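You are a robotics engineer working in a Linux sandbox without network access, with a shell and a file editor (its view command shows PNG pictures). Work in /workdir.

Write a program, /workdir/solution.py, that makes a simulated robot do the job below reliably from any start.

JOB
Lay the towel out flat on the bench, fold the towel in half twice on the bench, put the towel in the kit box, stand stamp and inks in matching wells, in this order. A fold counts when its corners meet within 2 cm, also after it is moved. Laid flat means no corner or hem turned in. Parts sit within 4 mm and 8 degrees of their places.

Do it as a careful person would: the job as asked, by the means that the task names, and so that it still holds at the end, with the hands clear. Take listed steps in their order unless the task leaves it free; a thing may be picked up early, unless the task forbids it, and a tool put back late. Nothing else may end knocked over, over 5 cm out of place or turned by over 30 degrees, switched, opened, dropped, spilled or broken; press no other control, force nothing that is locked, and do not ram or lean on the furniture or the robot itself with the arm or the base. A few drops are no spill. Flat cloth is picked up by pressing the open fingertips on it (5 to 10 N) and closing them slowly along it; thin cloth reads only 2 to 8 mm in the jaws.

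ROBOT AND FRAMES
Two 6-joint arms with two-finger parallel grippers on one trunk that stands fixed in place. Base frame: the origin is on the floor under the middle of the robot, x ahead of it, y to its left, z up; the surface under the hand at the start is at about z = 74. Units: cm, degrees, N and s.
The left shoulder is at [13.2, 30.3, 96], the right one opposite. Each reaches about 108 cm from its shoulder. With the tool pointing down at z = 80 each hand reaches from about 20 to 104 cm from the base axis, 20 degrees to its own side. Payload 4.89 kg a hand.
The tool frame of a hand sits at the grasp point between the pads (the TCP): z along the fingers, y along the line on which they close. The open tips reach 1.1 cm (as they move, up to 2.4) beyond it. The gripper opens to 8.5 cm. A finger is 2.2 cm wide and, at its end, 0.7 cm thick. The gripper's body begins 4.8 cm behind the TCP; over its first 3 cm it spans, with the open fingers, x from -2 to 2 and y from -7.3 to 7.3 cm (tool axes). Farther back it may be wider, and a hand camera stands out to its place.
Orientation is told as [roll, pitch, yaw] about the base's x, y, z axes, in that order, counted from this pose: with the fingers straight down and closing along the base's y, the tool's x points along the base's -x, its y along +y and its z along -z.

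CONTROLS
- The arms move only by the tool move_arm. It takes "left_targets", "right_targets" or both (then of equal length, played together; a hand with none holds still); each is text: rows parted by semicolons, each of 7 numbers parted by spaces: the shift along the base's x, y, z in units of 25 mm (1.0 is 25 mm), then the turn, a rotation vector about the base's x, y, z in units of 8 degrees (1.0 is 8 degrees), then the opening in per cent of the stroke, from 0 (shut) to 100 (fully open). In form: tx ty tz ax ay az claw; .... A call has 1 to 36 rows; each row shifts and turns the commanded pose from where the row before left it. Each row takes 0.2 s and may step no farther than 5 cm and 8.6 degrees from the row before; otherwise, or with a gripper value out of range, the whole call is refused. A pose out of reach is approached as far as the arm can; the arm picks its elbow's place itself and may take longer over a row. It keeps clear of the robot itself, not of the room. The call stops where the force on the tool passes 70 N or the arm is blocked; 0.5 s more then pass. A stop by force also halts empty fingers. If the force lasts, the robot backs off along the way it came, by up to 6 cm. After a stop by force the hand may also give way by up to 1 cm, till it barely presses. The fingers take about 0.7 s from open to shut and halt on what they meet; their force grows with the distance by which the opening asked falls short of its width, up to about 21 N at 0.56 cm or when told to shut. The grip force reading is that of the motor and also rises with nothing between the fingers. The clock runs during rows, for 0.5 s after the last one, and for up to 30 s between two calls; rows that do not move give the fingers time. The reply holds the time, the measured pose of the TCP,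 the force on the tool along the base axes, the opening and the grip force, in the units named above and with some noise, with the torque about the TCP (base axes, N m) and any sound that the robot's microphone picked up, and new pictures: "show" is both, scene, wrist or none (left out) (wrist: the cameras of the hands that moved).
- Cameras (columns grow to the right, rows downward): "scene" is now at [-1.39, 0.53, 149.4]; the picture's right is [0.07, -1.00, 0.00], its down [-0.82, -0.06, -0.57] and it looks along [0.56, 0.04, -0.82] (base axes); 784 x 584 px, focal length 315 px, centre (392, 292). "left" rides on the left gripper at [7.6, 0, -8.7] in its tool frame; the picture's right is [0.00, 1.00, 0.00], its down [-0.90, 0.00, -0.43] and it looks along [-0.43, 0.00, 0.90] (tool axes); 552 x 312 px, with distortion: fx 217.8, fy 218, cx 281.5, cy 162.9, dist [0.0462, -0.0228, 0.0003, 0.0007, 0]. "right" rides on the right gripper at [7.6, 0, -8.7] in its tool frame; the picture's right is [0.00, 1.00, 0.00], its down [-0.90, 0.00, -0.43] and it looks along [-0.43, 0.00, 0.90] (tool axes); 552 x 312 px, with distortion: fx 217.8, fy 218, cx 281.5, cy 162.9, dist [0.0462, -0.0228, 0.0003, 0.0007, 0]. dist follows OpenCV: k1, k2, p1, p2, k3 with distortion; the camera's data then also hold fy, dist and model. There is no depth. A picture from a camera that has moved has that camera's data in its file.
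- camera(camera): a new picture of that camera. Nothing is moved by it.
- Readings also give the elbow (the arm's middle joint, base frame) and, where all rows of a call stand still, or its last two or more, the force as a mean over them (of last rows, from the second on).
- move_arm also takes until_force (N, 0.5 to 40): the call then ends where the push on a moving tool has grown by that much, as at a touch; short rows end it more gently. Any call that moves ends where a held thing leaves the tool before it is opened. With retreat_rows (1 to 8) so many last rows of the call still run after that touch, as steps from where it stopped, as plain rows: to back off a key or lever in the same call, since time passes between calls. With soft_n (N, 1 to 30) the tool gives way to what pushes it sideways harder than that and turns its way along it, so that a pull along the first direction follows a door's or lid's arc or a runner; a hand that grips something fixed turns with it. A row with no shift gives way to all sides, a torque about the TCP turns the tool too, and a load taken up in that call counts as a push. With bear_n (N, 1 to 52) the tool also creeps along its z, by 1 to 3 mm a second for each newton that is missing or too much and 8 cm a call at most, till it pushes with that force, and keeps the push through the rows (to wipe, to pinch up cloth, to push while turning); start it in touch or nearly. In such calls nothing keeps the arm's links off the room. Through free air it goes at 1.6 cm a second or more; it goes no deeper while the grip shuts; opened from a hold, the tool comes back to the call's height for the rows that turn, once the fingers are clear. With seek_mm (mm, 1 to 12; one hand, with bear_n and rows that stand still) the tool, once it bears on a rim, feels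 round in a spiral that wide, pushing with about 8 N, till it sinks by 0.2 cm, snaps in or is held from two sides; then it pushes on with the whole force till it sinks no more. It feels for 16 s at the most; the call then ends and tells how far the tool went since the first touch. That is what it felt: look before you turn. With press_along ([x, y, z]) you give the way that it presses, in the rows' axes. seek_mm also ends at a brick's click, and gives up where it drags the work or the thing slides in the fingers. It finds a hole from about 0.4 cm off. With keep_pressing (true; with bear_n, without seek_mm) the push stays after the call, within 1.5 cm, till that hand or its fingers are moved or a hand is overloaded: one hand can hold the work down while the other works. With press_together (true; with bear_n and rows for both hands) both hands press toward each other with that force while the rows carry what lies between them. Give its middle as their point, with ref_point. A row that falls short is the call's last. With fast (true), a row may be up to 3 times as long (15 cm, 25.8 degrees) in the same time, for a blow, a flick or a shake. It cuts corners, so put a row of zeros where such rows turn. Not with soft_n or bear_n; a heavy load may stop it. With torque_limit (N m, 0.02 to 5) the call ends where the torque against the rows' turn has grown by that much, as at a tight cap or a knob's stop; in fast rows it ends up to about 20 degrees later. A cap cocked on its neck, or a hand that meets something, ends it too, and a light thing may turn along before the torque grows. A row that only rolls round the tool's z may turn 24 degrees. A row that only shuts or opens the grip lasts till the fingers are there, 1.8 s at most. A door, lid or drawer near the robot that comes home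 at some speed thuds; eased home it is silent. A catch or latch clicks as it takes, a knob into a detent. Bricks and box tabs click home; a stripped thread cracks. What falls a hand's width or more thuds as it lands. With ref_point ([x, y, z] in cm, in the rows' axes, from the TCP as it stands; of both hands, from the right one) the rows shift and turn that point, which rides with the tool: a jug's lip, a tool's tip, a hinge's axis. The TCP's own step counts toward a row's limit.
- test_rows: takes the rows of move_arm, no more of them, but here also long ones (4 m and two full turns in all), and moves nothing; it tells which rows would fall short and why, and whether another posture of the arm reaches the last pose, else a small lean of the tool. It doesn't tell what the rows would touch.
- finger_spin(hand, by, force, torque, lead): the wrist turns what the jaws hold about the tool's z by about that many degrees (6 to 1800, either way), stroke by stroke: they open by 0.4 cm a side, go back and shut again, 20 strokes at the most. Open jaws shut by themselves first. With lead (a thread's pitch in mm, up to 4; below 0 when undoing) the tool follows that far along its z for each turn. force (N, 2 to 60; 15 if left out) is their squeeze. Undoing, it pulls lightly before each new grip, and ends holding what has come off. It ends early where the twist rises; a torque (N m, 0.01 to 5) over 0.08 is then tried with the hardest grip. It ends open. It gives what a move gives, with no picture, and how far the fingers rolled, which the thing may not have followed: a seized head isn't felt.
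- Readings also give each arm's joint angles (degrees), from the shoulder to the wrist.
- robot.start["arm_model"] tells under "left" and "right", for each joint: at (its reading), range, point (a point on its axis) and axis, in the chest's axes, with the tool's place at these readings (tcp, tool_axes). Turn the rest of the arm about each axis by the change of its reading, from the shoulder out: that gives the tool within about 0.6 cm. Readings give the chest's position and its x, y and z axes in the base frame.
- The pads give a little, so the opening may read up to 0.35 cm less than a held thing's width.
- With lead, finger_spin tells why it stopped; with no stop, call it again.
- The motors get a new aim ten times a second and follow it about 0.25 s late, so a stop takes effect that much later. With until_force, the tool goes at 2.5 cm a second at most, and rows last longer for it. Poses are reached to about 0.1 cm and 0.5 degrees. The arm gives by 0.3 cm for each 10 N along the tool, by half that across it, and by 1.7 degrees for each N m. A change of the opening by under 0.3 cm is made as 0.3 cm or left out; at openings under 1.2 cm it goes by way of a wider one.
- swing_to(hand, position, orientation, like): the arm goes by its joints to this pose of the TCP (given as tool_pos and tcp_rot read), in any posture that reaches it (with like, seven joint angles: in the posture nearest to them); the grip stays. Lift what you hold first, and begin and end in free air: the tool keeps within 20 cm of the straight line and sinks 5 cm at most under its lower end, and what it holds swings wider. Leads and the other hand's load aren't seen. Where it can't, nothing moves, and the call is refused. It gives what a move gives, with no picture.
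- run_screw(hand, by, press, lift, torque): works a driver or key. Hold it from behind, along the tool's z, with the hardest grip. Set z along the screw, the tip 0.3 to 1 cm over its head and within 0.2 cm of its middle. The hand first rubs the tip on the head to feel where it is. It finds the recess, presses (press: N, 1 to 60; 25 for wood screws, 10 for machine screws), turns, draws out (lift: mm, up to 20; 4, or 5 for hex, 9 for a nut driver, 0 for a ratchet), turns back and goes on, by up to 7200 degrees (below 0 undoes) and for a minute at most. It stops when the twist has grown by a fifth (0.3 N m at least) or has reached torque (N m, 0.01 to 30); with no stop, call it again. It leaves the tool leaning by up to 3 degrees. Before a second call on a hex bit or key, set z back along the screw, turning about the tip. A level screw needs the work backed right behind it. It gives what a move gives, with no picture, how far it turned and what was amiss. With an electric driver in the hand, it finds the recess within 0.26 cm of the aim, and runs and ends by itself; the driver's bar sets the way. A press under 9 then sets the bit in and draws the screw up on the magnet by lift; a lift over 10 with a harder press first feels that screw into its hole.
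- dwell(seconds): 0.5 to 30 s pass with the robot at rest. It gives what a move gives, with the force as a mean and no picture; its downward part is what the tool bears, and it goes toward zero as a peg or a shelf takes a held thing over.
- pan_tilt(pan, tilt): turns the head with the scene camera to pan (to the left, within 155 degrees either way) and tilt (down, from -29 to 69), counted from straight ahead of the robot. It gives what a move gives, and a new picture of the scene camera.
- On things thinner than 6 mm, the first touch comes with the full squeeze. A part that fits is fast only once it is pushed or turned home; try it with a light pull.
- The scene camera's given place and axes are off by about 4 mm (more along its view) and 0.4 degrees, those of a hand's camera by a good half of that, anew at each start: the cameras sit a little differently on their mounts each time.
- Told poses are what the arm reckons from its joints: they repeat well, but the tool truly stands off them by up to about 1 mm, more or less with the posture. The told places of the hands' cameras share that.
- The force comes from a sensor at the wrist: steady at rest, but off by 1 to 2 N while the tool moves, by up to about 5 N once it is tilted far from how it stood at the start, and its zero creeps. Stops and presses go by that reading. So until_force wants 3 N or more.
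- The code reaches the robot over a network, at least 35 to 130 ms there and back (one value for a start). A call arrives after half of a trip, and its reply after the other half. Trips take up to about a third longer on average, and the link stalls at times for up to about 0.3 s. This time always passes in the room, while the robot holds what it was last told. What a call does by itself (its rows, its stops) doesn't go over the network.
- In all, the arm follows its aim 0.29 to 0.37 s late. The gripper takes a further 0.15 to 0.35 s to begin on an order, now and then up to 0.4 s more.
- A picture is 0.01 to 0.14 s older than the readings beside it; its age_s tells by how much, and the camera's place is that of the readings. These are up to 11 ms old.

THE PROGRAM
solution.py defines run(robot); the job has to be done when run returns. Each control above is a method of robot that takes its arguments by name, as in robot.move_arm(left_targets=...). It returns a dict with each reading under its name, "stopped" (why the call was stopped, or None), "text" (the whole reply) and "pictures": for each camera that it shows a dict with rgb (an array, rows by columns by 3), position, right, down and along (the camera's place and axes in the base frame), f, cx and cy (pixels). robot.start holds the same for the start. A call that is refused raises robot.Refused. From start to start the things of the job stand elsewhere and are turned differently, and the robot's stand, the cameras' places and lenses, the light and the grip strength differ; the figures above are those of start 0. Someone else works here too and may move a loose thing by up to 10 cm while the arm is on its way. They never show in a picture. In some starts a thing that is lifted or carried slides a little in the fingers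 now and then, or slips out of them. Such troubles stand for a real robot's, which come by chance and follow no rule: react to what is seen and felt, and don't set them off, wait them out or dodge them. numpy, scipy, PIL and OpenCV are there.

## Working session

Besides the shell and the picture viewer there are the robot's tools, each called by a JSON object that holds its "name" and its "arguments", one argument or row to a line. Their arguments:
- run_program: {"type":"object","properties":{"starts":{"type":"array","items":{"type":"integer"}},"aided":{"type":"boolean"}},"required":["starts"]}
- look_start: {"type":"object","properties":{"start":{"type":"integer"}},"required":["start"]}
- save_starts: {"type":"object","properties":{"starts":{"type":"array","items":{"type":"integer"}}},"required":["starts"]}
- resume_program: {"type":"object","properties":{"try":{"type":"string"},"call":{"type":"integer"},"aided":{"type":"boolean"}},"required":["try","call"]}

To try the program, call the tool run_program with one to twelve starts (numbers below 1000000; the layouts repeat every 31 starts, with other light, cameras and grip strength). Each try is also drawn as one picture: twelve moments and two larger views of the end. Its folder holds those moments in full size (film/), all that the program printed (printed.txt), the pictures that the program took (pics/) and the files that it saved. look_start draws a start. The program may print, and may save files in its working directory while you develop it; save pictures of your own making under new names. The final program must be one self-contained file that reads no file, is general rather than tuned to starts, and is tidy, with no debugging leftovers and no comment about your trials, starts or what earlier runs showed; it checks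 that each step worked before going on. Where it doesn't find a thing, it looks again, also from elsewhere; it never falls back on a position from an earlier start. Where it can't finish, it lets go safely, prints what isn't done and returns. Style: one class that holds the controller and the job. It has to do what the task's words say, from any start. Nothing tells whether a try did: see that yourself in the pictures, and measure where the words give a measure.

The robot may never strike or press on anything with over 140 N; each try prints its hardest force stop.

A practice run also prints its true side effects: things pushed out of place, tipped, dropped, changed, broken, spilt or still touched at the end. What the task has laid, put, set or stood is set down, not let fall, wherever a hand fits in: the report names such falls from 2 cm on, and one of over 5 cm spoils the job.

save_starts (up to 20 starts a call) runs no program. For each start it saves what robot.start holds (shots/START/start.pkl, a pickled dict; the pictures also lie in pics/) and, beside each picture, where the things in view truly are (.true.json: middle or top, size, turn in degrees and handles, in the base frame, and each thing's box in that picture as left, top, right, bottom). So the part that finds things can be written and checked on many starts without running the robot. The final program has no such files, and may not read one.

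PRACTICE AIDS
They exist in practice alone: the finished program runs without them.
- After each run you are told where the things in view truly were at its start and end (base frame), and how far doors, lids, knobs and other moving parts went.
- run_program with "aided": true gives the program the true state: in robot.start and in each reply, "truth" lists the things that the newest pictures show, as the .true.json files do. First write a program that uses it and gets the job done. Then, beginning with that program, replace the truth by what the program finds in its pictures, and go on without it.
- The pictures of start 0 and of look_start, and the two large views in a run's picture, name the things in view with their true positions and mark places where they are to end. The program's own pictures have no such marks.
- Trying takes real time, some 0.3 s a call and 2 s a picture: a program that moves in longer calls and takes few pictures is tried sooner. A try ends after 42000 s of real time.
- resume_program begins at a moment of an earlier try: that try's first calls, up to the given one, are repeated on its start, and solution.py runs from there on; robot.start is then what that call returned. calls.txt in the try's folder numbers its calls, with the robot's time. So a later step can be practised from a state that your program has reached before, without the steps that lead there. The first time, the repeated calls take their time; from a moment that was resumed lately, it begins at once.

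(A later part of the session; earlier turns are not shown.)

```bash
cd /workdir && cp -r src src_bak_156 && cat > tmp/e1.py <<'EOF'
import sys; sys.path.insert(0,'dev')
from ed import *
sub('00_head.py','ROUGH_TOLERANCE, STRIP_TOLERANCE, PAD_TOLERANCE = 3.0, 2.0, 2.0',
 '''# How far the outline of the folded towel may be from its rectangle: in its sides, at its corners.
ROUGH_TOLERANCE, STRIP_TOLERANCE, PAD_TOLERANCE = (5.0, 2.6), (1.35, 1.2), (1.65, 1.25)
TOWEL_TIME = 1600.0             # no new attempt at flattening the towel begins after this''')
sub('00_head.py','''    # ------------------------------------------------------------------ small geometry
''','''    # ------------------------------------------------------------------ the job

    def work(self):
        """Do the steps in their order, take the hands away, and tell what isn't done."""
        if self.attempt(self.survey):
            if self.attempt(self.stow_towel):
                for name in PARTS:
                    self.attempt(self.seat, name)
            else:
                self.attempt(self.put_down)
            self.attempt(self.park, *HANDS)
        undone = [name for name in ("towel", *PARTS) if name not in self.done]
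        print("Not done: " + ", ".join(undone) if undone else "The job is done.")

    @staticmethod
    def attempt(step, *arguments):
        """Carry out a step, and tell why if it fails.  True if it worked."""
        try:
            step(*arguments)
        except RuntimeError as trouble:
            print(f"Given up: {trouble}.")
            return False
        return True

    def stow_towel(self):
        """Flatten, fold and box the towel; where one of these steps fails, begin again."""
        folded = False
        while "towel" not in self.done:
            shape = self.lay_flat(folded)
            try:
                self.box_towel(self.fold_across(self.fold_lengthwise(shape)))
                self.done.append("towel")
            except RuntimeError as trouble:
                print(f"Beginning the towel again: {trouble}.")
                self.attempt(self.put_down)
                folded = True

    # ------------------------------------------------------------------ small geometry
''')
sub('00_head.py','''PART_HEIGHT = {''','''PARTS = ("stamp", *INKS)
PART_HEIGHT = {''')
sub('70_parts.py','''- top) < 0.3:
                return
''','''- top) < 0.3:
                self.done.append(name)
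                return
''')
open('src/80_run.py','w').write('''
def run(robot):
    KitJob(robot).work()
''')
method('10_arm.py','call','''
    def call(self, control, **arguments):
        try:
            reply = getattr(self.robot, control)(**arguments)
        except self.robot.Refused as refusal:
            raise RuntimeError(str(refusal)) from refusal
        self.state.update(reply)
        return reply
''')
sub('10_arm.py','''            except self.robot.Refused:
                return False''','''            except RuntimeError:
                return False''')
sub('40_towel_see.py','''            own = outline[(way > 3) & (way < self.gap(start, end) - 3) & (depth < depth.max() / 2)]
            if len(own) < 10:
                return None
            sides.append(cv2.fitLine(np.float32(own), cv2.DIST_HUBER, 0.2, 0.01, 0.01).reshape(2, 2))
''','''            own = (way > 3) & (way < self.gap(start, end) - 3) & (depth < min(depth.max() / 2, 6))
            points = np.float32(outline[own] if own.sum() > 9 else [start, end])
            sides.append(cv2.fitLine(points, cv2.DIST_HUBER, 0.2, 0.01, 0.01).reshape(2, 2))
''')
sub('40_towel_see.py','''        if box is None:
            raise RuntimeError("the towel has lost its shape")
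''','')
sub('40_towel_see.py','''        if box is None:
            return np.inf, np.inf
''','')
method('50_towel_hold.py','lay_flat','''
    def lay_flat(self, folded):
        """Work on the towel until its outline is the whole rectangle, and give that outline.

        What is folded on top is swept outward; what is tucked under comes on top when the
        towel is turned over.  A folded towel, or one that won't open, is shaken out.
        """
        areas, tolerance, draws = [], 0.95, 0
        while self.state["time"] < TOWEL_TIME:
            try:
                shape = self.find_towel()
                if self.lies_open(shape):
                    shape, flat = self.smooth_out(shape, tolerance)
                    if flat:
                        return self.square_up(shape)
                    tolerance, folded = min(tolerance + 0.05, 1.3), False
                areas.append(shape.area)
                stuck = (len(areas) > 4 and max(areas[-4:]) < 1.03 * max(areas[:-4])
                         and shape.area < 0.9 * TOWEL_AREA)
                if folded or stuck or not self.open_up(shape):
                    areas, draws = [], draws + 1
                    loosen = self.shake_out if folded or draws % 5 == 0 else self.draw_out
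                    folded = False
                    loosen(shape)
            except RuntimeError:
                self.put_down()
        raise RuntimeError("the towel would not lie flat")

    def open_up(self, shape):
        """Spread the towel by two corners, or make room for that.  False if no pair will do."""
        pairs = self.likely_pairs(shape)
        if (pairs and pairs[0].doubt < 3 and not self.best_pair(pairs[:1])
                and any(self.tug(shape, tip) for tip in pairs[0].ends)):
            return True
        grips = self.best_pair(pairs)
        if grips:
            self.spread(grips)
        return bool(grips)
''')
sub('50_towel_hold.py','sides < 3.6 and corners < 4.2','sides < 5.5 and corners < 4.2')
sub('50_towel_hold.py','            self.fetch(shape)\n','            self.shake_out(shape)\n')
method('50_towel_hold.py','fetch','''
    def shake_out(self, shape):
        """Lift the towel by the middle of its top layer, and set it down where it has room."""
        grips = [SimpleNamespace(hand=hand, pose=pose, out=out, bite=TOP_BITE,
                                 cost=np.hypot(*pose[4:6]) + abs(pose[3]) / 30)
                 for hand in HANDS for out in self.toward(np.arange(0, 180, 30)).T
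                 for pose in self.stances(hand, shape.centre, out, 0.0, TOP_BITE + 0.8)]
        if not grips:
            raise RuntimeError("the towel is out of reach")
        grip = min(grips, key=lambda grip: grip.cost)
        self.make_way(grip.hand, [grip.pose, self.raised(grip.pose, 45)])
        self.pinch({grip.hand: grip})
        self.lift([grip.hand], 45, step=3.0)
        self.put_down()
''')
sub('00_head.py','TRAIL_WIDTHS =','TOP_BITE = 3.3                  # a pinch this small takes only the top layer\nTRAIL_WIDTHS =')
method('50_towel_hold.py','pinch','''
    def pinch(self, grips):
        """Press the open fingertips on the cloth and shut them, the inner one staying in place."""
        self.touch_down({hand: grip.pose for hand, grip in grips.items()},
                        {hand: grip.bite + 0.8 for hand, grip in grips.items()})
        self.stroke({hand: grip.out for hand, grip in grips.items()}, 0.0, 8, (4, 7, 3))
        self.lift(grips, 1.5, step=1.0)
''')
method('60_fold.py','checked','''
    def checked(self, shape, long, tolerance):
        """The outline of the folded towel, which has to be a clean rectangle of this length.

        The tolerance grows as the time for folding the towel anew runs out.
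        """
        leeway = np.interp(self.state["time"] / TOWEL_TIME, (0.4, 0.75, 0.8), (0.0, 0.3, 1.5))
        misfits = [self.misfit(shape, *size) for size in permutations((long, PAD_SHORT))]
        if np.subtract(misfits, tolerance).max(axis=1).min() > leeway:
            raise RuntimeError("its corners don't meet")
        return shape
''')
sub('60_fold.py','return self.scan_strip(self.changed(crease, sense=np.sign(missing @ [1, -1, 1, -1])))','crease.sense = np.sign(missing @ [1, -1, 1, -1])\n        return self.scan_strip(crease, STRIP_TOLERANCE)')
sub('60_fold.py','def scan_strip(self, crease):','def scan_strip(self, crease, tolerance):')
sub('60_fold.py','''                             TOWEL_LONG, STRIP_TOLERANCE)''','''                             TOWEL_LONG, tolerance)''')
sub('60_fold.py','crease = self.scan_strip(crease)','crease = self.scan_strip(crease, ROUGH_TOLERANCE)')
sub('60_fold.py','''        shape = self.checked(self.find_towel(36), PAD_LONG, ROUGH_TOLERANCE)
        out = self.toward(plan.berth.heading + 135 * plan.sense)
        corners = self.box_round(shape).corners
        self.iron([SimpleNamespace(point=corners[np.argmax(corners @ out)], size=1.0, out=out)])
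''','')
sub('60_fold.py','reach + 2.4','reach + 3.3')
sub('60_fold.py','''        self.play({hand: 2 * [self.raised(self.pose(hand), 2.0)] for hand in HANDS}, [3, 8])
        return all(self.width(hand) > least[hand] for hand in HANDS)
''','''
        def kept():
            return all(self.width(hand) > least[hand] for hand in HANDS)

        if kept():
            self.play({hand: 2 * [self.raised(self.pose(hand), 2.0)] for hand in HANDS}, [3, 8])
        return kept()
''')
sub('60_fold.py','.min() < -1.0:','.min() < -1.5:')
EOF
python3 tmp/e1.py && dev/build.sh && python3 dev/lint.py; grep -n "BENCH_Z + 1)\] for hand in HANDS}, step=1.0" src/60_fold.py; grep -h "TRY" runs/15[56]*/log.txt | cut -c4-90 | sort -k3,6 | head -60
```

```text
2244 lines; 114 long
125:            self.move({hand: [self.shifted(self.pose(hand), z=BENCH_Z + 1)] for hand in HANDS}, step=1.0)
TRY 168 bx -0.2 2.1 10 l lean 0 hem 0.77>0.64 closed 0.64>0.35 F 9 t442
TRY 180 bx -0.2 2.1 10 r lean 0 hem 0.44>0.41 closed 0.65>0.36 F 9 t488
TRY 190 bx -0.2 2.1 10 r lean 0 hem 0.76>0.40 closed 0.44>0.40 F 10 t465
TRY 248 bx -0.2 2.1 10 r lean 0 hem 0.64>0.41 closed 0.35>0.32 F 9 t636
TRY 120 f2 -0.2 1.7 10 r lean -7 hem 0.20>0.20 closed 0.29>0.29 F 10 t277
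TRY 140 f2 -0.2 1.7 10 l lean 0 hem 0.20>0.20 closed 0.35>0.35 F 4 t330
TRY 153 f2 -0.2 1.7 10 l lean 0 hem 0.25>0.25 closed 0.31>0.31 F 10 t385
TRY 200 f2 -0.2 1.7 10 r lean -7 hem 0.20>0.20 closed 0.32>0.29 F 10 t502
TRY 228 f2 -0.2 1.7 10 l lean 0 hem 0.28>0.28 closed 0.35>0.35 F 17 t572
TRY 234 f2 -0.2 1.7 10 r lean -7 hem 0.19>0.19 closed 0.38>0.35 F 9 t556
TRY 141 f2 -0.2 2.1 10 l lean -7 hem 0.70>0.64 closed 0.38>0.38 F 10 t371
TRY 152 f2 -0.2 2.1 10 r lean 0 hem 0.44>0.41 closed 0.48>0.48 F 10 t409
TRY 160 f2 -0.2 2.1 10 r lean -7 hem 0.20>0.20 closed 0.35>0.32 F 10 t393
TRY 162 f2 -0.2 2.1 10 r lean -7 hem 0.60>0.60 closed 0.36>0.32 F 11 t382
TRY 184 f2 -0.2 2.1 10 l lean 0 hem 0.35>0.25 closed 0.47>0.45 F 3 t455
TRY 184 f2 -0.2 2.1 10 r lean -7 hem 0.26>0.26 closed 0.29>0.29 F 11 t426
TRY 201 f2 -0.2 2.1 10 l lean 0 hem 0.20>0.20 closed 0.45>0.45 F 22 t518
TRY 117 f2 -0.2 2.1 6 l lean -7 hem 0.58>0.58 closed 0.38>0.35 F 5 t302
TRY 132 f2 -0.2 2.1 6 r lean 0 hem 0.32>0.15 closed 0.32>0.32 F 6 t351
TRY 140 f2 -0.2 2.1 6 r lean -7 hem 0.20>0.20 closed 0.29>0.29 F 6 t332
TRY 159 f2 -0.2 2.1 6 r lean -7 hem 0.19>0.19 closed 0.45>0.38 F 8 t358
TRY 162 f2 -0.2 2.1 6 l lean 0 hem 0.65>0.20 closed 0.40>0.35 F 6 t394
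TRY 177 f2 -0.2 2.1 6 l lean 0 hem 0.20>0.20 closed 0.56>0.53 F 6 t452
TRY 220 f2 -0.2 2.1 6 r lean -7 hem 0.35>0.35 closed 0.29>0.29 F 6 t554
TRY 129 f2 -0.45 2.1 10 l lean 0 hem 0.20>0.20 closed 0.31>0.31 F 3 t318
TRY 180 f2 -0.45 2.1 10 r lean -7 hem 0.20>0.20 closed 0.41>0.41 F 10 t450
TRY 206 f2 -0.45 2.1 10 l lean 0 hem 0.25>0.25 closed 0.33>0.33 F 3 t514
TRY 209 f2 -0.45 2.1 10 r lean -7 hem 0.26>0.26 closed 0.29>0.29 F 9 t492
```

```bash
cd /workdir && ls src && grep -n "def work\|def shake_out\|def open_up\|def kept" src/*.py; ls runs | tail -3
```

```text
00_head.py
10_arm.py
20_see.py
30_survey.py
40_towel_see.py
50_towel_hold.py
55_smooth.py
60_fold.py
70_parts.py
80_run.py
src/00_head.py:106:    def work(self):
src/50_towel_hold.py:230:    def open_up(self, shape):
src/50_towel_hold.py:259:    def shake_out(self, shape):
src/60_fold.py:315:        def kept():
156_start224
156_start94
156_start97
```

```bash
cd /workdir && sed -i "s/        except self.robot.Refused as e:/        except RuntimeError as e:/" dev/harness.py && sed -i "s/^BAD=3.2; Dev.phase=''; ROUGH_TOLERANCE=STRIP_TOLERANCE=PAD_TOLERANCE=9; /BAD=99; Dev.phase=''; /" dev/gaps.py && sed -i "s/'spread','draw_out','trail'/'spread','draw_out','shake_out','trail'/; s/if name in('trail','put_down','slide')/if name in('trail','put_down','slide','shake_out')/" dev/harness.py && cat > dev/a.py <<'EOF'

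TOWEL_TIME=3000; Dev.limit=1000; AGAIN=850; Dev.tries=0
TRIES=[(-.1,2.15,10),(.35,2.55,10),(-.1,2.55,16),(.35,2.15,16),(-.1,2.55,10),(.35,2.15,10),(-.1,2.15,16),(.35,2.55,16)]
@guarded
def run(j):
    P=j.robot.start['pictures']['scene']['position']; j.idx=int(abs(P[0])*100+.5)
    j.survey(); log('>> @site',j.site.centre,j.site.angle)
    j.stow_towel()
def _flat(j,*a):
    log('>> FLAT',j.n,'%d'%j.state['time']); j.call('pan_tilt',pan=j.heading(j.site.centre+j.box.centre),tilt=48.)
around('fold_lengthwise',_flat)
def _boxed(j,*a):
    log('>> BOXED',j.n,round(j.state['time']))
    if j.state['time']<AGAIN: raise RuntimeError('again')
around('box_towel',None,_boxed)
def _lay(j,*a): j.phase=''
around('lay_flat',_lay)
def print(*a): log('>> ERR',*a)
def _skew(j,s,*a):
    b=j.box_round(s); k=C_(j)
    log('>> SKEW',j.n,'seen %+.1f %+.1f'%(j.gap(*b.corners[[0,2]])-58.49,j.gap(*b.corners[[1,3]])-58.49),'true %+.1f %+.1f'%(j.gap(k[0],k[2])-58.49,j.gap(k[1],k[3])-58.49),'top %.1f'%(j.truth['towel']['top_z']-74),'miss',F_(b.missing))
around('scan',None,_skew)
_pu=Dev.pick_up
def _try(j,p,grasp):
    global HEM_INSET,RIDGE_FORCE
    c=p.crease; t=(-.2,2.1,10)
    if c.layers==2: t=TRIES[(j.idx+j.tries)%len(TRIES)]; j.tries+=1
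    HEM_INSET,CREASE_BITES[2],RIDGE_FORCE=t
    ok=_pu(j,p,grasp); G=p.holds[0]; h=max(G,key=lambda h:G[h].offset*c.hem)
    if c.layers>1: log('>> TRY',j.n,j.phase,*t,h[0],'lean',G[h].lean,'hem %.2f>%.2f'%(j.w0[h],j.width(h)),'closed %.2f>%.2f'%(j.w0[OTHER[h]],j.width(OTHER[h])),'F %.0f'%j.f0[h],'t%d'%j.state['time'])
    return ok
Dev.pick_up=_try
def _sw(j,*a): j.w0={h:j.width(h) for h in HANDS}; j.f0={h:j.state[h+'_force'][2] for h in HANDS}
around('pinch_crease',None,_sw); around('pinch_ridge',None,_sw)
def _st(j,*a): j.phase='f1'; j.plan=j.plan1
around('stretch',_st)
def _p1(j,p):
    if p.crease.layers==1: j.plan1=p
around('fly',_p1)
EOF
dev/build.sh dev/harness.py dev/gaps.py dev/x.py && OMP_NUM_THREADS=1 timeout 200 python3 tmp/fake.py 6 && dev/build.sh dev/harness.py dev/gaps.py dev/a.py && python3 - <<'EOF'
import sys; sys.path.insert(0,'/workdir/dev'); sys.path.insert(0,'/workdir/tmp')
import os; os.chdir('/workdir')
from fake import *
j=fake(6); j.holding=lambda:[h for h in HANDS if j.opening[h]==0]
s=shp(j,j.box.bay,j.box.along,23.6,17.2); j.shake_out(s); print('shaken',round(j.T),j.towel_near,j.low)
EOF
```

```text
6 [70,24] 152 20 2.8 | brink[64,24,0] c2.2 s10 9s [0,0][30,30] | brink[72,10,0] c1.5 s11 6s [0,7][30,30] | wall[74,-16,0] c0.3 s11 2s [0,0][10,10]
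shaken 31 [64.  10.5] 13.17410771203011
```

{"name": "run_program", "arguments": {
  "starts": [250,260,262,266,269,253,265,277,251,256,267,276],
  "aided": true
}}

```text
start 250: the program ran to its end; ended at 1002 s after 441 calls; force stops 0; side effects: towel is still touched; picture: runs/157_start250/film.png
truly, at the start (base frame, cm): towel middle [64.0, 68.7, 76.2], its own corners [[56.5, 79.6, 74.1], [69.2, 70.8, 74.1], [53.1, 56.8, 74.2], [65.1, 79.3, 74.1]], 17% lying open; bench top [67.3, 10.5, 74.0], turned -90.0 degrees; kit box top [43.8, 18.8, 74.5], turned -90.0 degrees; dot stamp middle [47.8, -6.9, 77.6], turned 179.0 degrees; red ink pot middle [54.1, -6.0, 76.9], turned 98.0 degrees; yellow ink pot middle [41.2, -6.8, 76.9], turned -91.0 degrees; green ink pot middle [34.6, -6.7, 76.9], turned -91.0 degrees; blue ink pot middle [61.0, -7.2, 76.9], turned -91.0 degrees; ink tray middle [47.8, -6.9, 74.5], turned -91.0 degrees; kit box middle [43.8, 15.5, 75.8], turned -90.0 degrees
truly, at the end (base frame, cm): towel middle [75.1, 22.7, 74.2], its own corners [[88.6, 1.3, 74.8], [91.2, 43.0, 75.8], [59.6, 46.2, 75.3], [58.4, 2.5, 76.2]], 94% lying open; bench top [67.3, 10.5, 74.0], turned -90.0 degrees; kit box top [43.8, 18.8, 74.5], turned -90.0 degrees; dot stamp middle [47.8, -6.9, 77.6], turned 179.0 degrees; red ink pot middle [54.1, -6.0, 76.9], turned 98.0 degrees; yellow ink pot middle [41.2, -6.8, 76.9], turned -91.0 degrees; green ink pot middle [34.6, -6.7, 76.9], turned -91.0 degrees; blue ink pot middle [61.0, -7.2, 76.9], turned -91.0 degrees; ink tray middle [47.8, -6.9, 74.5], turned -91.0 degrees

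start 260: the program ran to its end; ended at 1006 s after 412 calls; force stops 0; side effects: towel is still touched; picture: runs/157_start260/film.png
truly, at the start (base frame, cm): towel middle [57.1, 67.9, 76.3], its own corners [[51.2, 80.2, 74.1], [62.8, 69.7, 74.1], [49.2, 58.2, 74.5], [58.3, 79.4, 75.4]], 19% lying open; bench top [62.3, 10.5, 74.0], turned -90.0 degrees; kit box top [38.8, 18.8, 74.5], turned -90.0 degrees; dot stamp middle [40.7, -8.0, 77.6], turned -177.0 degrees; red ink pot middle [47.3, -7.6, 76.9], turned -87.0 degrees; yellow ink pot middle [34.1, -8.3, 76.9], turned -87.0 degrees; green ink pot middle [27.5, -8.6, 76.9], turned -87.0 degrees; blue ink pot middle [53.9, -7.3, 76.9], turned -87.0 degrees; kit box middle [38.8, 15.5, 75.8], turned -90.0 degrees; ink tray middle [40.7, -8.0, 74.5], turned -87.0 degrees
truly, at the end (base frame, cm): towel middle [68.8, 51.8, 110.5], its own corners [[69.4, 55.2, 84.6], [69.3, 56.0, 114.6], [68.9, 54.6, 132.8], [69.9, 55.6, 91.2]], 8% lying open; bench top [62.3, 10.5, 74.0], turned -90.0 degrees; kit box top [38.8, 18.8, 74.5], turned -90.0 degrees; dot stamp middle [40.7, -8.0, 77.6], turned -177.0 degrees; red ink pot middle [47.3, -7.6, 76.9], turned -87.0 degrees; yellow ink pot middle [34.1, -8.3, 76.9], turned -87.0 degrees; green ink pot middle [27.5, -8.6, 76.9], turned -87.0 degrees; blue ink pot middle [53.9, -7.3, 76.9], turned -87.0 degrees; yellow t-shirt middle [57.0, -47.5, 76.2], its own corners (two of the hem, then the upper outer ends) [[51.9, -49.8, 74.3], [57.4, -46.9, 74.2], [60.2, -53.7, 74.1], [52.6, -36.0, 74.1]], the middle of its top edge [61.5, -44.0, 74.2], 22% lying open

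start 262: the program ran to its end; ended at 1003 s after 380 calls; force stops 0; side effects: none; picture: runs/157_start262/film.png
truly, at the start (base frame, cm): towel middle [55.7, 69.1, 76.7], its own corners [[54.9, 82.6, 74.1], [62.0, 69.2, 74.1], [40.8, 66.3, 74.1], [59.1, 78.5, 77.3]], 16% lying open; bench top [62.3, 10.5, 74.0], turned -90.0 degrees; kit box top [38.8, 18.8, 74.5], turned -90.0 degrees; dot stamp middle [41.2, -7.9, 77.6], turned -168.0 degrees; red ink pot middle [47.6, -6.4, 76.9], turned -78.0 degrees; yellow ink pot middle [34.8, -9.3, 76.9], turned -78.0 degrees; green ink pot middle [28.3, -10.7, 76.9], turned -78.0 degrees; blue ink pot middle [54.1, -5.0, 76.9], turned -78.0 degrees; kit box middle [38.8, 15.5, 75.8], turned -90.0 degrees; ink tray middle [41.2, -7.9, 74.5], turned -78.0 degrees
truly, at the end (base frame, cm): towel middle [76.7, 25.2, 74.2], its own corners [[93.0, 0.7, 74.1], [92.4, 46.6, 74.1], [59.7, 48.5, 74.7], [58.7, 2.6, 74.2]], 97% lying open; bench top [62.3, 10.5, 74.0], turned -90.0 degrees; kit box top [38.8, 18.8, 74.5], turned -90.0 degrees; dot stamp middle [41.2, -7.9, 77.6], turned -168.0 degrees; red ink pot middle [47.6, -6.4, 76.9], turned -78.0 degrees; yellow ink pot middle [34.8, -9.3, 76.9], turned -78.0 degrees; green ink pot middle [28.3, -10.7, 76.9], turned -78.0 degrees; blue ink pot middle [54.1, -5.0, 76.9], turned -78.0 degrees; kit box middle [38.8, 15.5, 75.8], turned -90.0 degrees; ink tray middle [41.2, -7.9, 74.5], turned -78.0 degrees

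start 266: the program ran to its end; ended at 448 s after 170 calls; force stops 0; side effects: none; picture: runs/157_start266/film.png
truly, at the start (base frame, cm): towel middle [58.1, 75.1, 76.6], its own corners [[51.2, 87.0, 74.1], [63.4, 77.6, 74.1], [46.7, 65.7, 74.1], [54.4, 84.2, 78.3]], 18% lying open; bench top [72.3, 15.5, 74.0], turned -90.0 degrees; kit box top [48.8, 23.8, 74.5], turned -90.0 degrees; dot stamp middle [51.6, -2.9, 77.6], turned -175.0 degrees; red ink pot middle [58.2, -2.4, 76.9], turned -85.0 degrees; yellow ink pot middle [46.3, -4.6, 76.9], turned -68.0 degrees; green ink pot middle [38.4, -4.0, 76.9], turned -85.0 degrees; blue ink pot middle [64.7, -1.9, 76.9], turned -85.0 degrees; ink tray middle [51.6, -2.9, 74.5], turned -85.0 degrees; kit box middle [48.8, 20.5, 75.8], turned -90.0 degrees
truly, at the end (base frame, cm): towel middle [80.4, -10.0, 74.2], its own corners [[94.4, -30.9, 74.1], [82.0, 15.0, 74.1], [82.1, 15.2, 74.4], [94.3, -30.7, 74.7]], 52% lying open; bench top [72.3, 15.5, 74.0], turned -90.0 degrees; kit box top [48.8, 23.8, 74.5], turned -90.0 degrees; dot stamp middle [51.6, -2.9, 77.6], turned -175.0 degrees; red ink pot middle [58.2, -2.4, 76.9], turned -85.0 degrees; yellow ink pot middle [46.3, -4.6, 76.9], turned -68.0 degrees; green ink pot middle [38.4, -4.0, 76.9], turned -85.0 degrees; blue ink pot middle [64.7, -1.9, 76.9], turned -85.0 degrees; ink tray middle [51.6, -2.9, 74.5], turned -85.0 degrees; kit box middle [48.8, 20.5, 75.8], turned -90.0 degrees

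start 269: the program ran to its end; ended at 1001 s after 446 calls; force stops 0; side effects: none; picture: runs/157_start269/film.png
truly, at the start (base frame, cm): towel middle [56.2, 69.1, 76.1], its own corners [[55.4, 83.0, 74.1], [61.2, 67.9, 74.1], [44.8, 68.1, 74.1], [61.6, 78.9, 75.5]], 21% lying open; bench top [67.3, 10.5, 74.0], turned -90.0 degrees; kit box top [43.8, 18.8, 74.5], turned -90.0 degrees; dot stamp middle [46.4, -7.5, 77.6], turned 173.0 degrees; red ink pot middle [52.9, -8.3, 76.9], turned -97.0 degrees; yellow ink pot middle [38.8, -5.9, 76.9], turned 13.0 degrees; green ink pot middle [33.3, -5.9, 76.9], turned -97.0 degrees; blue ink pot middle [59.5, -9.1, 76.9], turned -97.0 degrees; kit box middle [43.8, 15.5, 75.8], turned -90.0 degrees; ink tray middle [46.4, -7.5, 74.5], turned -97.0 degrees
truly, at the end (base frame, cm): towel middle [82.9, -4.3, 74.2], its own corners [[65.1, -27.3, 75.0], [66.4, 19.2, 74.9], [100.5, 18.6, 74.1], [97.2, -25.9, 74.1]], 98% lying open; bench top [67.3, 10.5, 74.0], turned -90.0 degrees; kit box top [43.8, 18.8, 74.5], turned -90.0 degrees; dot stamp middle [46.4, -7.5, 77.6], turned 173.0 degrees; red ink pot middle [52.9, -8.3, 76.9], turned -97.0 degrees; yellow ink pot middle [38.8, -5.9, 76.9], turned 13.0 degrees; green ink pot middle [33.3, -5.9, 76.9], turned -97.0 degrees; blue ink pot middle [59.5, -9.1, 76.9], turned -97.0 degrees; kit box middle [43.8, 15.5, 75.8], turned -90.0 degrees; ink tray middle [46.4, -7.5, 74.5], turned -97.0 degrees; yellow t-shirt middle [62.0, -47.5, 76.2], its own corners (two of the hem, then the upper outer ends) [[56.9, -49.8, 74.3], [62.4, -46.9, 74.2], [65.2, -53.7, 74.1], [57.6, -36.0, 74.1]], the middle of its top edge [66.5, -44.0,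 74.2], 22% lying open

start 253: the program ran to its end; ended at 1006 s after 441 calls; force stops 0; side effects: towel is still touched; picture: runs/157_start253/film.png
truly, at the start (base frame, cm): towel middle [82.5, 28.4, 76.5], its own corners [[81.6, 41.9, 74.1], [87.7, 27.5, 74.1], [71.2, 27.6, 74.1], [88.0, 37.8, 74.1]], 20% lying open; bench top [97.3, -34.5, 74.0], turned -90.0 degrees; kit box top [73.8, -26.2, 74.5], turned -90.0 degrees; dot stamp middle [73.4, -54.0, 77.6], turned 179.0 degrees; red ink pot middle [78.7, -53.9, 76.9], turned -12.0 degrees; yellow ink pot middle [66.8, -53.9, 76.9], turned -91.0 degrees; green ink pot middle [60.2, -53.7, 76.9], turned -91.0 degrees; blue ink pot middle [86.6, -54.3, 76.9], turned -91.0 degrees; ink tray middle [73.4, -54.0, 74.5], turned -91.0 degrees; kit box middle [73.8, -29.5, 75.8], turned -90.0 degrees
truly, at the end (base frame, cm): towel middle [87.9, 36.4, 108.9], its own corners [[81.4, 40.0, 101.1], [88.5, 33.0, 85.1], [94.8, 35.0, 100.1], [88.8, 34.7, 130.5]], 12% lying open; bench top [97.3, -34.5, 74.0], turned -90.0 degrees; kit box top [73.8, -26.2, 74.5], turned -90.0 degrees; dot stamp middle [73.4, -54.0, 77.6], turned 179.0 degrees; red ink pot middle [78.7, -53.9, 76.9], turned -12.0 degrees; yellow ink pot middle [66.8, -53.9, 76.9], turned -91.0 degrees; green ink pot middle [60.2, -53.7, 76.9], turned -91.0 degrees; blue ink pot middle [86.6, -54.3, 76.9], turned -91.0 degrees; kit box middle [73.8, -29.5, 75.8], turned -90.0 degrees; ink tray middle [73.4, -54.0, 74.5], turned -91.0 degrees

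start 265: the program ran to its end; ended at 1001 s after 392 calls; force stops 0; side effects: none; picture: runs/157_start265/film.png
truly, at the start (base frame, cm): towel middle [94.3, 36.6, 76.5], its own corners [[89.0, 48.9, 74.2], [100.1, 38.1, 74.1], [84.3, 32.8, 74.1], [95.1, 47.9, 77.5]], 19% lying open; bench top [102.3, -19.5, 74.0], turned -90.0 degrees; kit box top [78.8, -11.2, 74.5], turned -90.0 degrees; dot stamp middle [82.3, -36.9, 77.6], turned 173.0 degrees; red ink pot middle [88.9, -37.7, 76.9], turned -97.0 degrees; yellow ink pot middle [75.8, -36.0, 76.9], turned -97.0 degrees; green ink pot middle [69.3, -35.2, 76.9], turned -97.0 degrees; blue ink pot middle [95.2, -37.4, 76.9], turned -163.0 degrees; ink tray middle [82.3, -36.9, 74.5], turned -97.0 degrees; kit box middle [78.8, -14.5, 75.8], turned -90.0 degrees
truly, at the end (base frame, cm): towel middle [84.2, 29.7, 74.2], its own corners [[98.5, 4.2, 74.1], [103.3, 50.6, 74.1], [69.5, 53.9, 75.8], [65.4, 9.6, 75.0]], 96% lying open; bench top [102.3, -19.5, 74.0], turned -90.0 degrees; kit box top [78.8, -11.2, 74.5], turned -90.0 degrees; blue ink pot middle [95.2, -37.4, 76.9], turned -163.0 degrees; kit box middle [78.8, -14.5, 75.8], turned -90.0 degrees

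start 277: the program ran to its end; ended at 1010 s after 422 calls; force stops 0; side effects: towel is still touched; picture: runs/157_start277/film.png
truly, at the start (base frame, cm): towel middle [75.5, 8.5, 76.5], its own corners [[66.1, 18.9, 74.1], [80.6, 13.0, 74.1], [66.6, -3.4, 74.1], [73.0, 19.3, 76.6]], 18% lying open; bench top [87.3, -54.5, 74.0], turned -90.0 degrees; kit box top [63.8, -46.2, 74.5], turned -90.0 degrees; dot stamp middle [68.6, -71.1, 77.6], turned -175.0 degrees; red ink pot middle [76.4, -71.1, 76.9], turned -84.0 degrees; yellow ink pot middle [62.0, -71.6, 76.9], turned -85.0 degrees; green ink pot middle [55.4, -72.2, 76.9], turned -85.0 degrees; blue ink pot middle [81.7, -70.1, 76.9], turned -85.0 degrees
truly, at the end (base frame, cm): towel middle [66.8, 0.5, 74.3], its own corners [[80.3, 25.2, 74.1], [83.2, -21.9, 74.8], [53.3, -24.2, 74.1], [50.7, 22.7, 76.1]], 91% lying open; kit box top [63.8, -46.2, 74.5], turned -90.0 degrees; yellow ink pot middle [62.0, -71.6, 76.9], turned -85.0 degrees; green ink pot middle [55.4, -72.2, 76.9], turned -85.0 degrees; kit box middle [63.8, -49.5, 75.8], turned -90.0 degrees

start 251: the program ran to its end; ended at 1000 s after 428 calls; force stops 0; side effects: towel is still touched; picture: runs/157_start251/film.png
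truly, at the start (base frame, cm): towel middle [79.0, 38.4, 76.7], its own corners [[75.0, 51.4, 74.1], [85.2, 40.2, 74.1], [67.4, 31.9, 74.1], [78.9, 51.9, 77.3]], 17% lying open; bench top [82.3, -19.5, 74.0], turned -90.0 degrees; kit box top [58.8, -11.2, 74.5], turned -90.0 degrees; dot stamp middle [59.2, -36.8, 77.8], turned 178.0 degrees; red ink pot middle [67.3, -35.8, 76.9], turned -55.0 degrees; yellow ink pot middle [53.2, -38.4, 76.9], turned -82.0 degrees; green ink pot middle [46.7, -39.2, 76.9], turned -82.0 degrees; blue ink pot middle [72.8, -35.7, 76.9], turned -82.0 degrees; ink tray middle [59.8, -37.5, 74.5], turned -82.0 degrees; kit box middle [58.8, -14.5, 75.8], turned -90.0 degrees
truly, at the end (base frame, cm): towel middle [65.3, 28.3, 94.8], its own corners [[65.7, 50.4, 110.5], [65.3, 8.9, 111.1], [63.8, 4.5, 79.8], [66.6, 49.4, 78.5]], 14% lying open; bench top [82.3, -19.5, 74.0], turned -90.0 degrees; kit box top [58.8, -11.2, 74.5], turned -90.0 degrees; dot stamp middle [59.2, -36.8, 77.8], turned 178.0 degrees; red ink pot middle [67.3, -35.8, 76.9], turned -55.0 degrees; yellow ink pot middle [53.2, -38.4, 76.9], turned -82.0 degrees; green ink pot middle [46.7, -39.2, 76.9], turned -82.0 degrees; blue ink pot middle [72.8, -35.7, 76.9], turned -82.0 degrees

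start 256: the program ran to its end; ended at 1001 s after 405 calls; force stops 0; side effects: none; picture: runs/157_start256/film.png
truly, at the start (base frame, cm): towel middle [55.6, 36.4, 76.4], its own corners [[50.2, 48.7, 74.1], [60.9, 37.1, 74.1], [44.8, 27.1, 74.1], [58.8, 45.9, 74.1]], 18% lying open; bench top [67.3, -24.5, 74.0], turned -90.0 degrees; kit box top [43.8, -16.2, 74.5], turned -90.0 degrees; dot stamp middle [48.0, -42.9, 77.6], turned -170.0 degrees; red ink pot middle [54.5, -41.7, 76.9], turned -80.0 degrees; yellow ink pot middle [42.3, -42.9, 76.9], turned -169.0 degrees; green ink pot middle [35.0, -45.2, 76.9], turned -80.0 degrees; blue ink pot middle [61.0, -40.5, 76.9], turned -80.0 degrees; ink tray middle [48.0, -42.9, 74.5], turned -80.0 degrees; kit box middle [43.8, -19.5, 75.8], turned -90.0 degrees
truly, at the end (base frame, cm): towel middle [72.6, 20.7, 74.1], its own corners [[50.0, 2.4, 74.1], [61.7, 46.7, 74.9], [94.7, 39.7, 74.1], [82.2, -4.0, 74.1]], 99% lying open; kit box top [44.1, -16.2, 74.5], turned -90.0 degrees; green ink pot middle [35.0, -45.2, 76.9], turned -80.0 degrees; kit box middle [44.0, -19.5, 75.8], turned -90.0 degrees

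start 267: the program ran to its end; ended at 1004 s after 439 calls; force stops 0; side effects: none; picture: runs/157_start267/film.png
truly, at the start (base frame, cm): towel middle [76.0, 42.4, 76.4], its own corners [[73.2, 56.1, 74.1], [81.9, 43.1, 74.1], [65.5, 39.3, 74.1], [79.8, 49.2, 74.1]], 19% lying open; bench top [82.3, -19.5, 74.0], turned -90.0 degrees; kit box top [58.8, -11.2, 74.5], turned -90.0 degrees; dot stamp middle [60.1, -39.4, 77.6], turned 175.0 degrees; red ink pot middle [66.6, -40.0, 76.9], turned -95.0 degrees; yellow ink pot middle [53.5, -38.8, 76.9], turned -95.0 degrees; green ink pot middle [46.9, -38.3, 76.9], turned -95.0 degrees; blue ink pot middle [73.2, -40.6, 76.9], turned -95.0 degrees; ink tray middle [60.1, -39.4, 74.5], turned -95.0 degrees; kit box middle [58.8, -14.5, 75.8], turned -90.0 degrees
truly, at the end (base frame, cm): towel middle [51.9, 32.7, 74.2], its own corners [[44.0, 9.3, 75.0], [44.1, 55.8, 75.3], [43.9, 56.3, 74.1], [44.0, 9.6, 74.9]], 50% lying open; bench top [82.3, -19.5, 74.0], turned -90.0 degrees; kit box top [58.8, -11.2, 74.5], turned -90.0 degrees; dot stamp middle [60.1, -39.4, 77.6], turned 175.0 degrees; red ink pot middle [66.6, -40.0, 76.9], turned -95.0 degrees; yellow ink pot middle [53.5, -38.8, 76.9], turned -95.0 degrees; green ink pot middle [46.9, -38.3, 76.9], turned -95.0 degrees; blue ink pot middle [73.2, -40.6, 76.9], turned -95.0 degrees; ink tray middle [60.1, -39.4, 74.5], turned -95.0 degrees; kit box middle [58.8, -14.5, 75.8], turned -90.0 degrees

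start 276: the program ran to its end; ended at 1002 s after 401 calls; force stops 0; side effects: towel is still touched; picture: runs/157_start276/film.png
truly, at the start (base frame, cm): towel middle [70.9, 35.3, 76.6], its own corners [[71.6, 48.9, 74.1], [76.5, 33.7, 74.1], [57.3, 31.2, 74.1], [76.1, 46.0, 76.9]], 18% lying open; bench top [77.3, -24.5, 74.0], turned -90.0 degrees; kit box top [53.8, -16.2, 74.5], turned -90.0 degrees; dot stamp middle [57.2, -43.7, 77.6], turned 176.0 degrees; red ink pot middle [63.8, -44.1, 76.9], turned -94.0 degrees; yellow ink pot middle [50.6, -43.2, 76.9], turned -94.0 degrees; green ink pot middle [44.0, -42.8, 76.9], turned -94.0 degrees; blue ink pot middle [70.4, -44.6, 76.9], turned -94.0 degrees; ink tray middle [57.2, -43.7, 74.5], turned -94.0 degrees; kit box middle [53.8, -19.5, 75.8], turned -90.0 degrees
truly, at the end (base frame, cm): towel middle [63.3, 25.2, 74.3], its own corners [[49.9, 1.4, 74.1], [46.2, 46.7, 75.0], [79.9, 49.2, 74.1], [78.4, 2.6, 75.2]], 93% lying open; kit box top [54.1, -16.2, 74.5], turned -90.0 degrees; kit box middle [54.1, -19.5, 75.8], turned -90.0 degrees
```

```bash
cd /workdir && for d in runs/157_*; do echo "== ${d#runs/157_start}"; grep -hE ">> (K ..\.see|TRY|ERR|FLAT|BOXED|PLAN)|Error" $d/log.txt | sed 's/| top.*//; s/>> //; s/^PLAN \([a-z]*\).* c\([0-9.]*\) .*/\1\2/; s/^K \(..\).see \([0-9]*\).*| /\1@\2 /; s/^TRY [0-9]* \(..\) \(.*\) . lean.*hem \(.*\) closed.* t/T(\2) \3 t/; s/ERR Beginning the towel again:/ERR/' | grep -v "raise\|Timeout" | tr '\n' ';' | sed 's/0\././g'; echo; done
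```

```text
== 250
FLAT 232 461;swing12.7;f1@252 1.0/1.0 ;f1@264 1.0/1.0 ;wall8.8;T(.35 2.15 10) .20>.20 t596;f1@282 1.0/1.0 ;wall8.8;T(-.1 2.15 16) .32>.32 t642;f1@300 1.0/1.0 ;wall8.8;T(.35 2.55 16) .60>.36 t693;f2@317 2.9/3.0 ;ERR its corners don't meet.;
== 251
FLAT 123 258;brink2.6;f1@141 .5/1.3 ;f1@153 .4/1.3 ;ERR its corners don't meet.;
== 253

== 256
FLAT 154 337;swing6.2;f1@174 .7/.7 ;f1@186 .6/.6 ;wall3.3;T(.35 2.15 10) .44>.44 t486;f2@207 .9/1.1 ;wall1.8;T(-.2 2.1 10) .44>.36 t554;bx@231 2.4/2.5 ;ERR its corners don't meet.;
== 260
FLAT 295 632;swing7.2;f1@315 .7/.7 ;f1@328 .7/.7 ;wall3.7;T(.35 2.15 16) .24>.24 t796;f1@347 .7/.7 ;wall4.2;T(-.1 2.55 10) .72>.32 t856;f1@367 .9/.9 ;wall4.2;T(.35 2.15 10) 1.00>.96 t916;f2@385 12.7/12.7 ;ERR its corners don't meet.;
== 262
FLAT 117 249;swing7.4;f1@137 4.7/4.7 ;f1@149 4.7/4.7 ;wall3.6;T(.35 2.15 16) .48>.21 t404;f1@169 4.7/4.7 ;wall4.4;T(-.1 2.55 10) .27>.27 t464;f1@188 4.5/4.5 ;wall4.4;T(.35 2.15 10) .48>.21 t529;f1@208 4.5/4.5 ;wall4.5;T(-.1 2.15 16) .21>.21 t590;f1@227 4.5/4.5 ;wall4.5;T(.35 2.55 16) .36>.36 t653;f2@245 2.9/2.9 ;wall1.0;T(-.2 2.1 10) .48>.23 t709;bx@269 7.9/8.4 ;ERR its corners don't meet.;
== 265

== 266
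FLAT 134 311;swing24.2;f1@156 .3/.6 ;f1@167 .2/.6 ;swing14.1;AttributeError: 'NoneType' object has no attribute 'outline';ERR EXC AttributeError: 'NoneType' object has no attribute 'outline';
== 267
FLAT 315 662;brink3.9;f1@333 .6/1.4 ;f1@345 .5/1.3 ;brink2.8;T(.35 2.55 16) .76>.23 t791;f1@370 .6/1.4 ;brink2.8;T(-.1 2.15 10) .23>.23 t855;f1@389 .6/1.3 ;brink2.8;T(.35 2.55 10) .19>.19 t904;f1@413 .5/1.3 ;brink2.8;T(-.1 2.55 16) .19>.19 t963;f1@437 .5/1.3 ;brink2.8;
== 269
FLAT 270 553;swing8.9;f1@290 4.7/4.7 ;f1@302 4.6/4.6 ;ERR its corners don't meet.;
== 276
FLAT 207 446;swing5.4;f1@227 2.5/2.6 ;f1@239 2.5/2.5 ;brink1.7;T(.35 2.55 10) .36>.36 t606;f2@257 1.0/1.2 ;wall.3;T(-.2 2.1 10) .88>.63 t663;bx@280 2.3/2.4 ;ERR its corners don't meet.;
== 277
FLAT 131 267;brink2.6;f1@149 .7/1.6 ;f1@161 .7/1.6 ;wall6.1;T(.35 2.15 16) .52>.20 t417;f1@181 .7/1.6 ;wall6.7;T(-.1 2.55 10) .56>.52 t486;f2@202 2.6/3.0 ;ERR its corners don't meet.;FLAT 414 966;brink2.6;
```

```bash
cd /workdir && cat dev/fl.py | head -30; python3 dev/fl.py 157_253 157_265 157_251 157_267
```

```text
# compact story of the flattening: python3 dev/fl.py 156_217 ...
import sys,re,json
for a in sys.argv[1:]:
    o=[]; t=0
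    for l in open('runs/%s_start%s/log.txt'%tuple(a.split('_'))):
        m=re.match(r'(\d+) t(\d+)',l)
        if m: t=m[2]; n=m[1]
        w=l.split()
        if not l.startswith('>>'): continue
        if w[1]=='CORN' and w[2]=='scan': o.append('[%s:'%w[3]+' '.join('c%d %.1f(z%.1f,%.1f)'%(i,c[3],c[2],(c[0]**2+c[1]**2)**.5) for i,c in enumerate(json.loads(w[4])) if c[3]>.75 or abs(c[0])+abs(c[1])>2)+']')
        elif w[1]=='SEEN' and int(w[4])<93: o.append('a'+w[4])
        elif w[1]=='SCOOP': o.append('i')
        elif w[1]=='spread' and w[2]!='FAILED': o.append('SPR%s@%s'%('f' if w[4]=='1' else 'n',t))
        elif w[1]=='span': o.append('s'+w[2][:2])
        elif 'FAILED' in l: o.append('X(%s %s)'%(w[1],' '.join(w[5:])[-28:]))
        elif w[1] in('trail','slide','FLAT','ERR','put_down','BOXED'): o.append(w[1]+'@'+t)
    print(a,' '.join(o))
157_253 a21 trail@50 a38 s57 SPRn@119 a52 s41 i SPRf@184 a45 s56 SPRf@247 a57 a53 a48 s57 SPRn@336 a53 s44 i SPRf@426 a62 s43 SPRn@479 [216:c0 3.1(z0.1,5.1) c3 1.2(z0.0,1.1)] i i [232:c0 2.4(z0.0,4.5)] i [242:c0 2.4(z0.0,4.6)] i [252:c0 2.4(z0.0,4.5)] s40 i SPRf@618 [289:c0 0.8(z0.0,0.8) c1 2.4(z2.1,3.8)] i i [305:c1 1.1(z1.9,0.9)] i [317:c1 1.0(z1.9,0.8)] i [329:c1 1.0(z1.9,0.8)] s42 X(spread he towel slipped from a hand) put_down@766 a19 trail@805 a39 s53 SPRf@855 a54 s35 i SPRf@922 a80 s33 trail@981 SPRf@981 a30 ERR@1006
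157_265 a21 trail@48 a38 s54 SPRf@105 a55 s57 SPRn@175 a50 s57 SPRn@264 a47 s55 SPRn@352 a46 s43 i SPRf@429 a43 trail@477 a28 s54 SPRf@534 a20 trail@580 a32 s53 SPRn@639 a33 s52 SPRn@720 a36 s53 SPRn@804 a38 s42 i SPRf@875 a87 a81 s41 i SPRf@961 [386:c1 0.8(z1.9,1.6) c3 0.8(z0.0,0.8)] i ERR@1001
157_251 a20 trail@64 a38 s47 SPRn@114 a40 s43 i SPRf@182 [95:c0 1.4(z0.6,1.2) c2 1.0(z1.4,1.1)] i [110:] [123:] FLAT@259 a53 ERR@350 put_down@357 a53 put_down@392 a12 trail@451 a27 trail@489 a36 X(spread and did not get to its place) put_down@511 a35 X(spread and did not get to its place) put_down@536 a35 X(spread he other arm); the commanded) put_down@561 a35 X(spread he other arm); the commanded) put_down@581 a35 trail@620 a40 s44 X(spread he commanded pose is now the) put_down@677 a20 put_down@714 a19 trail@754 a52 s44 SPRn@805 a67 s42 i SPRf@873 [378:c1 1.5(z0.0,3.3) c3 1.6(z0.0,1.8)] i [391:c1 1.3(z0.0,2.9) c3 1.0(z0.0,1.2)] i [404:c1 1.3(z0.0,2.7) c3 1.1(z0.0,1.2)] i [417:c1 1.3(z0.0,2.7) c3 1.0(z0.0,1.1)] s42 ERR@1000
157_267 a20 trail@64 a32 s46 SPRn@115 a47 a44 s53 SPRn@214 a56 s41 i SPRf@300 [146:c0 1.2(z1.0,0.9) c3 1.5(z0.0,2.4)] i i i [166:c3 1.1(z0.0,1.9)] i [178:c3 1.0(z0.0,1.8)] i [190:c3 1.0(z0.0,1.8)] s40 i SPRf@462 [223:c2 1.6(z1.6,2.3)] i [235:c2 1.2(z1.7,1.4)] i [245:c2 1.3(z1.7,1.5)] i [255:c2 1.2(z1.7,1.4)] s42 i SPRf@594 [290:c0 0.8(z0.0,0.4) c3 1.0(z0.0,0.4)] i [303:c3 0.9(z0.0,0.3)] i [315:c3 0.8(z0.0,0.3)] FLAT@662 a51 a50 a50 a50 ERR@1004
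```

```bash
cd /workdir && python3 dev/fl.py 157_250 157_256 157_260 157_262 157_266 157_269 157_276 157_277 | sed 's/X(spread /X(/g'
```

```text
157_250 a18 trail@52 a46 s39 i SPRf@107 slide@132 [73:c3 1.8(z0.0,2.6)] i [87:c3 1.4(z0.0,2.1)] i [98:c3 1.3(z0.0,2.0)] i [108:c3 1.3(z0.0,2.1)] s41 i SPRf@265 slide@286 [149:c2 2.0(z1.4,2.9)] i [159:c2 1.2(z1.5,1.3)] i [169:c2 1.4(z1.5,1.5)] i [179:c2 1.3(z1.5,1.4)] s39 i SPRf@426 [222:c3 0.8(z0.0,0.6)] i [232:] FLAT@461 a51 a27 ERR@720 put_down@727 a27 put_down@757 a16 trail@798 a39 s32 trail@849 SPRf@849 a67 s42 SPRn@895 [397:c0 2.1(z2.0,3.0) c1 1.2(z1.3,2.0) c2 1.3(z0.6,1.1)] i i [417:c0 1.8(z1.9,1.8) c1 1.3(z1.3,1.2) c2 0.9(z2.1,2.2)] i i [434:c0 1.5(z1.9,1.5) c1 1.0(z1.2,1.0) c2 0.7(z2.1,2.2)] ERR@1002
157_256 a20 trail@48 a48 s57 SPRn@96 a59 s42 i SPRf@162 a90 [83:c1 0.1(z0.7,2.1) c2 0.2(z1.7,1.9)] a89 i i i [104:c2 1.4(z0.4,1.4)] i i i i [127:] [136:] [145:c1 0.8(z0.9,0.9)] [154:c1 0.9(z0.9,0.9)] FLAT@338 a52 a26 a28 ERR@588 put_down@595 a28 put_down@627 a15 trail@670 a35 s44 SPRn@718 a44 s41 i SPRf@786 a61 s43 SPRn@841 a61 s45 SPRn@897 a49 s42 i SPRf@967 [401:c3 1.3(z0.0,2.5)] i ERR@1001
157_260 a20 trail@66 a37 s50 SPRn@132 a57 s41 i SPRf@190 a81 s38 i SPRf@256 a92 s40 i SPRf@353 a92 s35 i SPRf@434 a92 s38 i SPRf@496 [236:c0 1.2(z0.0,1.2) c3 1.8(z0.0,1.9)] i i [257:c0 1.0(z0.0,0.9)] i [269:c0 1.0(z0.0,0.9)] i [284:c0 0.9(z0.0,0.8)] [295:] FLAT@633 a52 a30 ERR@940 put_down@947 a30 put_down@981 a14 ERR@1006
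157_262 a18 trail@46 a42 s35 i SPRf@110 [63:c0 1.3(z0.3,5.5)] i i i [88:c0 0.8(z0.0,1.9)] i i i [106:] [117:] FLAT@249 a51 a26 a26 ERR@742 put_down@749 a25 put_down@784 a17 trail@828 a34 s39 i SPRf@888 a69 s40 i SPRf@951 [366:c0 1.4(z0.0,2.2) c3 1.0(z0.4,0.5)] i [379:c0 1.2(z0.0,2.1)] ERR@1003
157_266 a20 trail@53 a41 s56 SPRf@125 a52 s40 i SPRf@186 [94:c0 1.0(z0.0,1.0) c2 0.2(z1.2,2.7)] i i i i [123:] [134:] FLAT@312 a52 ERR@448
157_269 a21 trail@51 a49 s41 SPRn@98 [56:c0 0.9(z0.0,0.9) c3 1.7(z0.0,2.6)] i i i [78:c0 1.1(z0.0,1.1) c3 1.4(z0.0,2.3)] i i [95:c0 0.9(z0.0,0.8) c2 0.9(z1.2,0.9) c3 1.2(z0.0,1.9)] i i i [116:c0 0.9(z0.0,0.8) c3 1.2(z0.0,1.8)] i [129:c3 1.2(z0.0,1.8)] i [141:c3 1.2(z0.0,1.9)] i [155:c3 1.2(z0.0,1.9)] s37 i SPRf@384 a89 [199:c1 0.2(z0.2,2.9) c2 0.8(z1.5,3.7)] a89 i i i i [229:c1 1.1(z0.9,1.0) c2 1.2(z1.5,2.6)] i [240:c1 0.8(z0.8,0.8) c2 0.8(z1.6,1.7)] i [251:c2 0.9(z1.7,1.5)] i [261:c2 0.8(z1.7,1.5)] [270:c2 0.9(z1.8,1.6)] FLAT@554 a52 ERR@666 put_down@673 a52 put_down@710 a18 trail@747 a33 s36 i SPRf@805 a52 s43 i SPRf@867 [402:c0 1.2(z0.0,1.0) c3 2.2(z0.0,3.0)] i [419:c0 1.1(z0.0,0.9) c3 1.7(z0.0,2.6)] i [430:c0 0.9(z0.0,0.9) c3 1.6(z0.0,2.3)] i [441:c3 1.7(z0.0,2.6)] i ERR@1000
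157_276 a21 trail@48 a44 X(he towel is not where it was) put_down@86 a44 s45 i SPRf@157 a82 X(he towel is not where it was) put_down@184 a83 X(he towel is not where it was) put_down@199 a83 X(he towel is not where it was) put_down@215 a83 X(he towel is not where it was) put_down@230 a83 trail@277 a47 s53 SPRf@326 a51 s42 i SPRf@412 [198:] [207:] FLAT@446 a53 a27 a29 ERR@695 put_down@702 a28 put_down@736 a16 trail@777 a29 trail@815 a40 s38 i SPRf@874 [360:c0 1.4(z0.0,1.3) c1 1.4(z1.0,2.1) c2 1.0(z1.2,1.8) c3 1.0(z1.3,1.0)] i i i i i i [394:c0 1.2(z0.0,0.9) c1 0.8(z0.9,1.0) c2 0.7(z0.0,3.3) c3 1.2(z1.1,1.2)] i ERR@1002
157_277 a19 trail@50 a41 a40 s51 SPRn@132 a56 s44 i SPRf@216 [112:c3 0.8(z1.1,0.7)] i [122:] [131:] FLAT@267 a50 a27 ERR@518 put_down@525 a27 put_down@556 a15 trail@594 a33 s56 SPRf@644 a51 s41 i SPRf@713 a68 s41 SPRn@779 a91 s39 i SPRf@838 [353:c1 2.4(z2.5,3.3) c3 1.2(z0.9,1.1)] i [364:c1 1.4(z2.5,1.7) c3 0.8(z0.8,0.8)] i [375:c1 1.5(z2.5,1.5)] i [385:c1 1.0(z1.8,0.9)] i [395:c1 1.0(z2.0,0.8)] i [405:c1 0.9(z1.8,0.6)] [414:c1 0.9(z1.9,0.8)] FLAT@966 ERR@1010
```

```bash
cd /workdir && cat > dev/vs.py <<'EOF'
# montage of the v-pictures: python3 dev/vs.py 157_265[:from-to] ...
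import sys,glob,cv2,numpy as np
I=[]
for a in sys.argv[1:]:
    r,_,s=a.partition(':'); lo,hi=map(int,s.split('-')) if s else (0,999)
    for f in sorted(glob.glob('runs/%s_start%s/v*.png'%tuple(r.split('_')))):
        if lo<=int(f[-7:-4])<=hi: I.append(cv2.resize(cv2.imread(f),(300,300),interpolation=cv2.INTER_AREA))
n=5; I+=[0*I[0]]*(-len(I)%n)
cv2.imwrite('tmp/a.png',np.vstack([np.hstack(I[i:i+n]) for i in range(0,len(I),n)]))
EOF
python3 dev/vs.py 157_265:0-370
```

```text
(no output)
```

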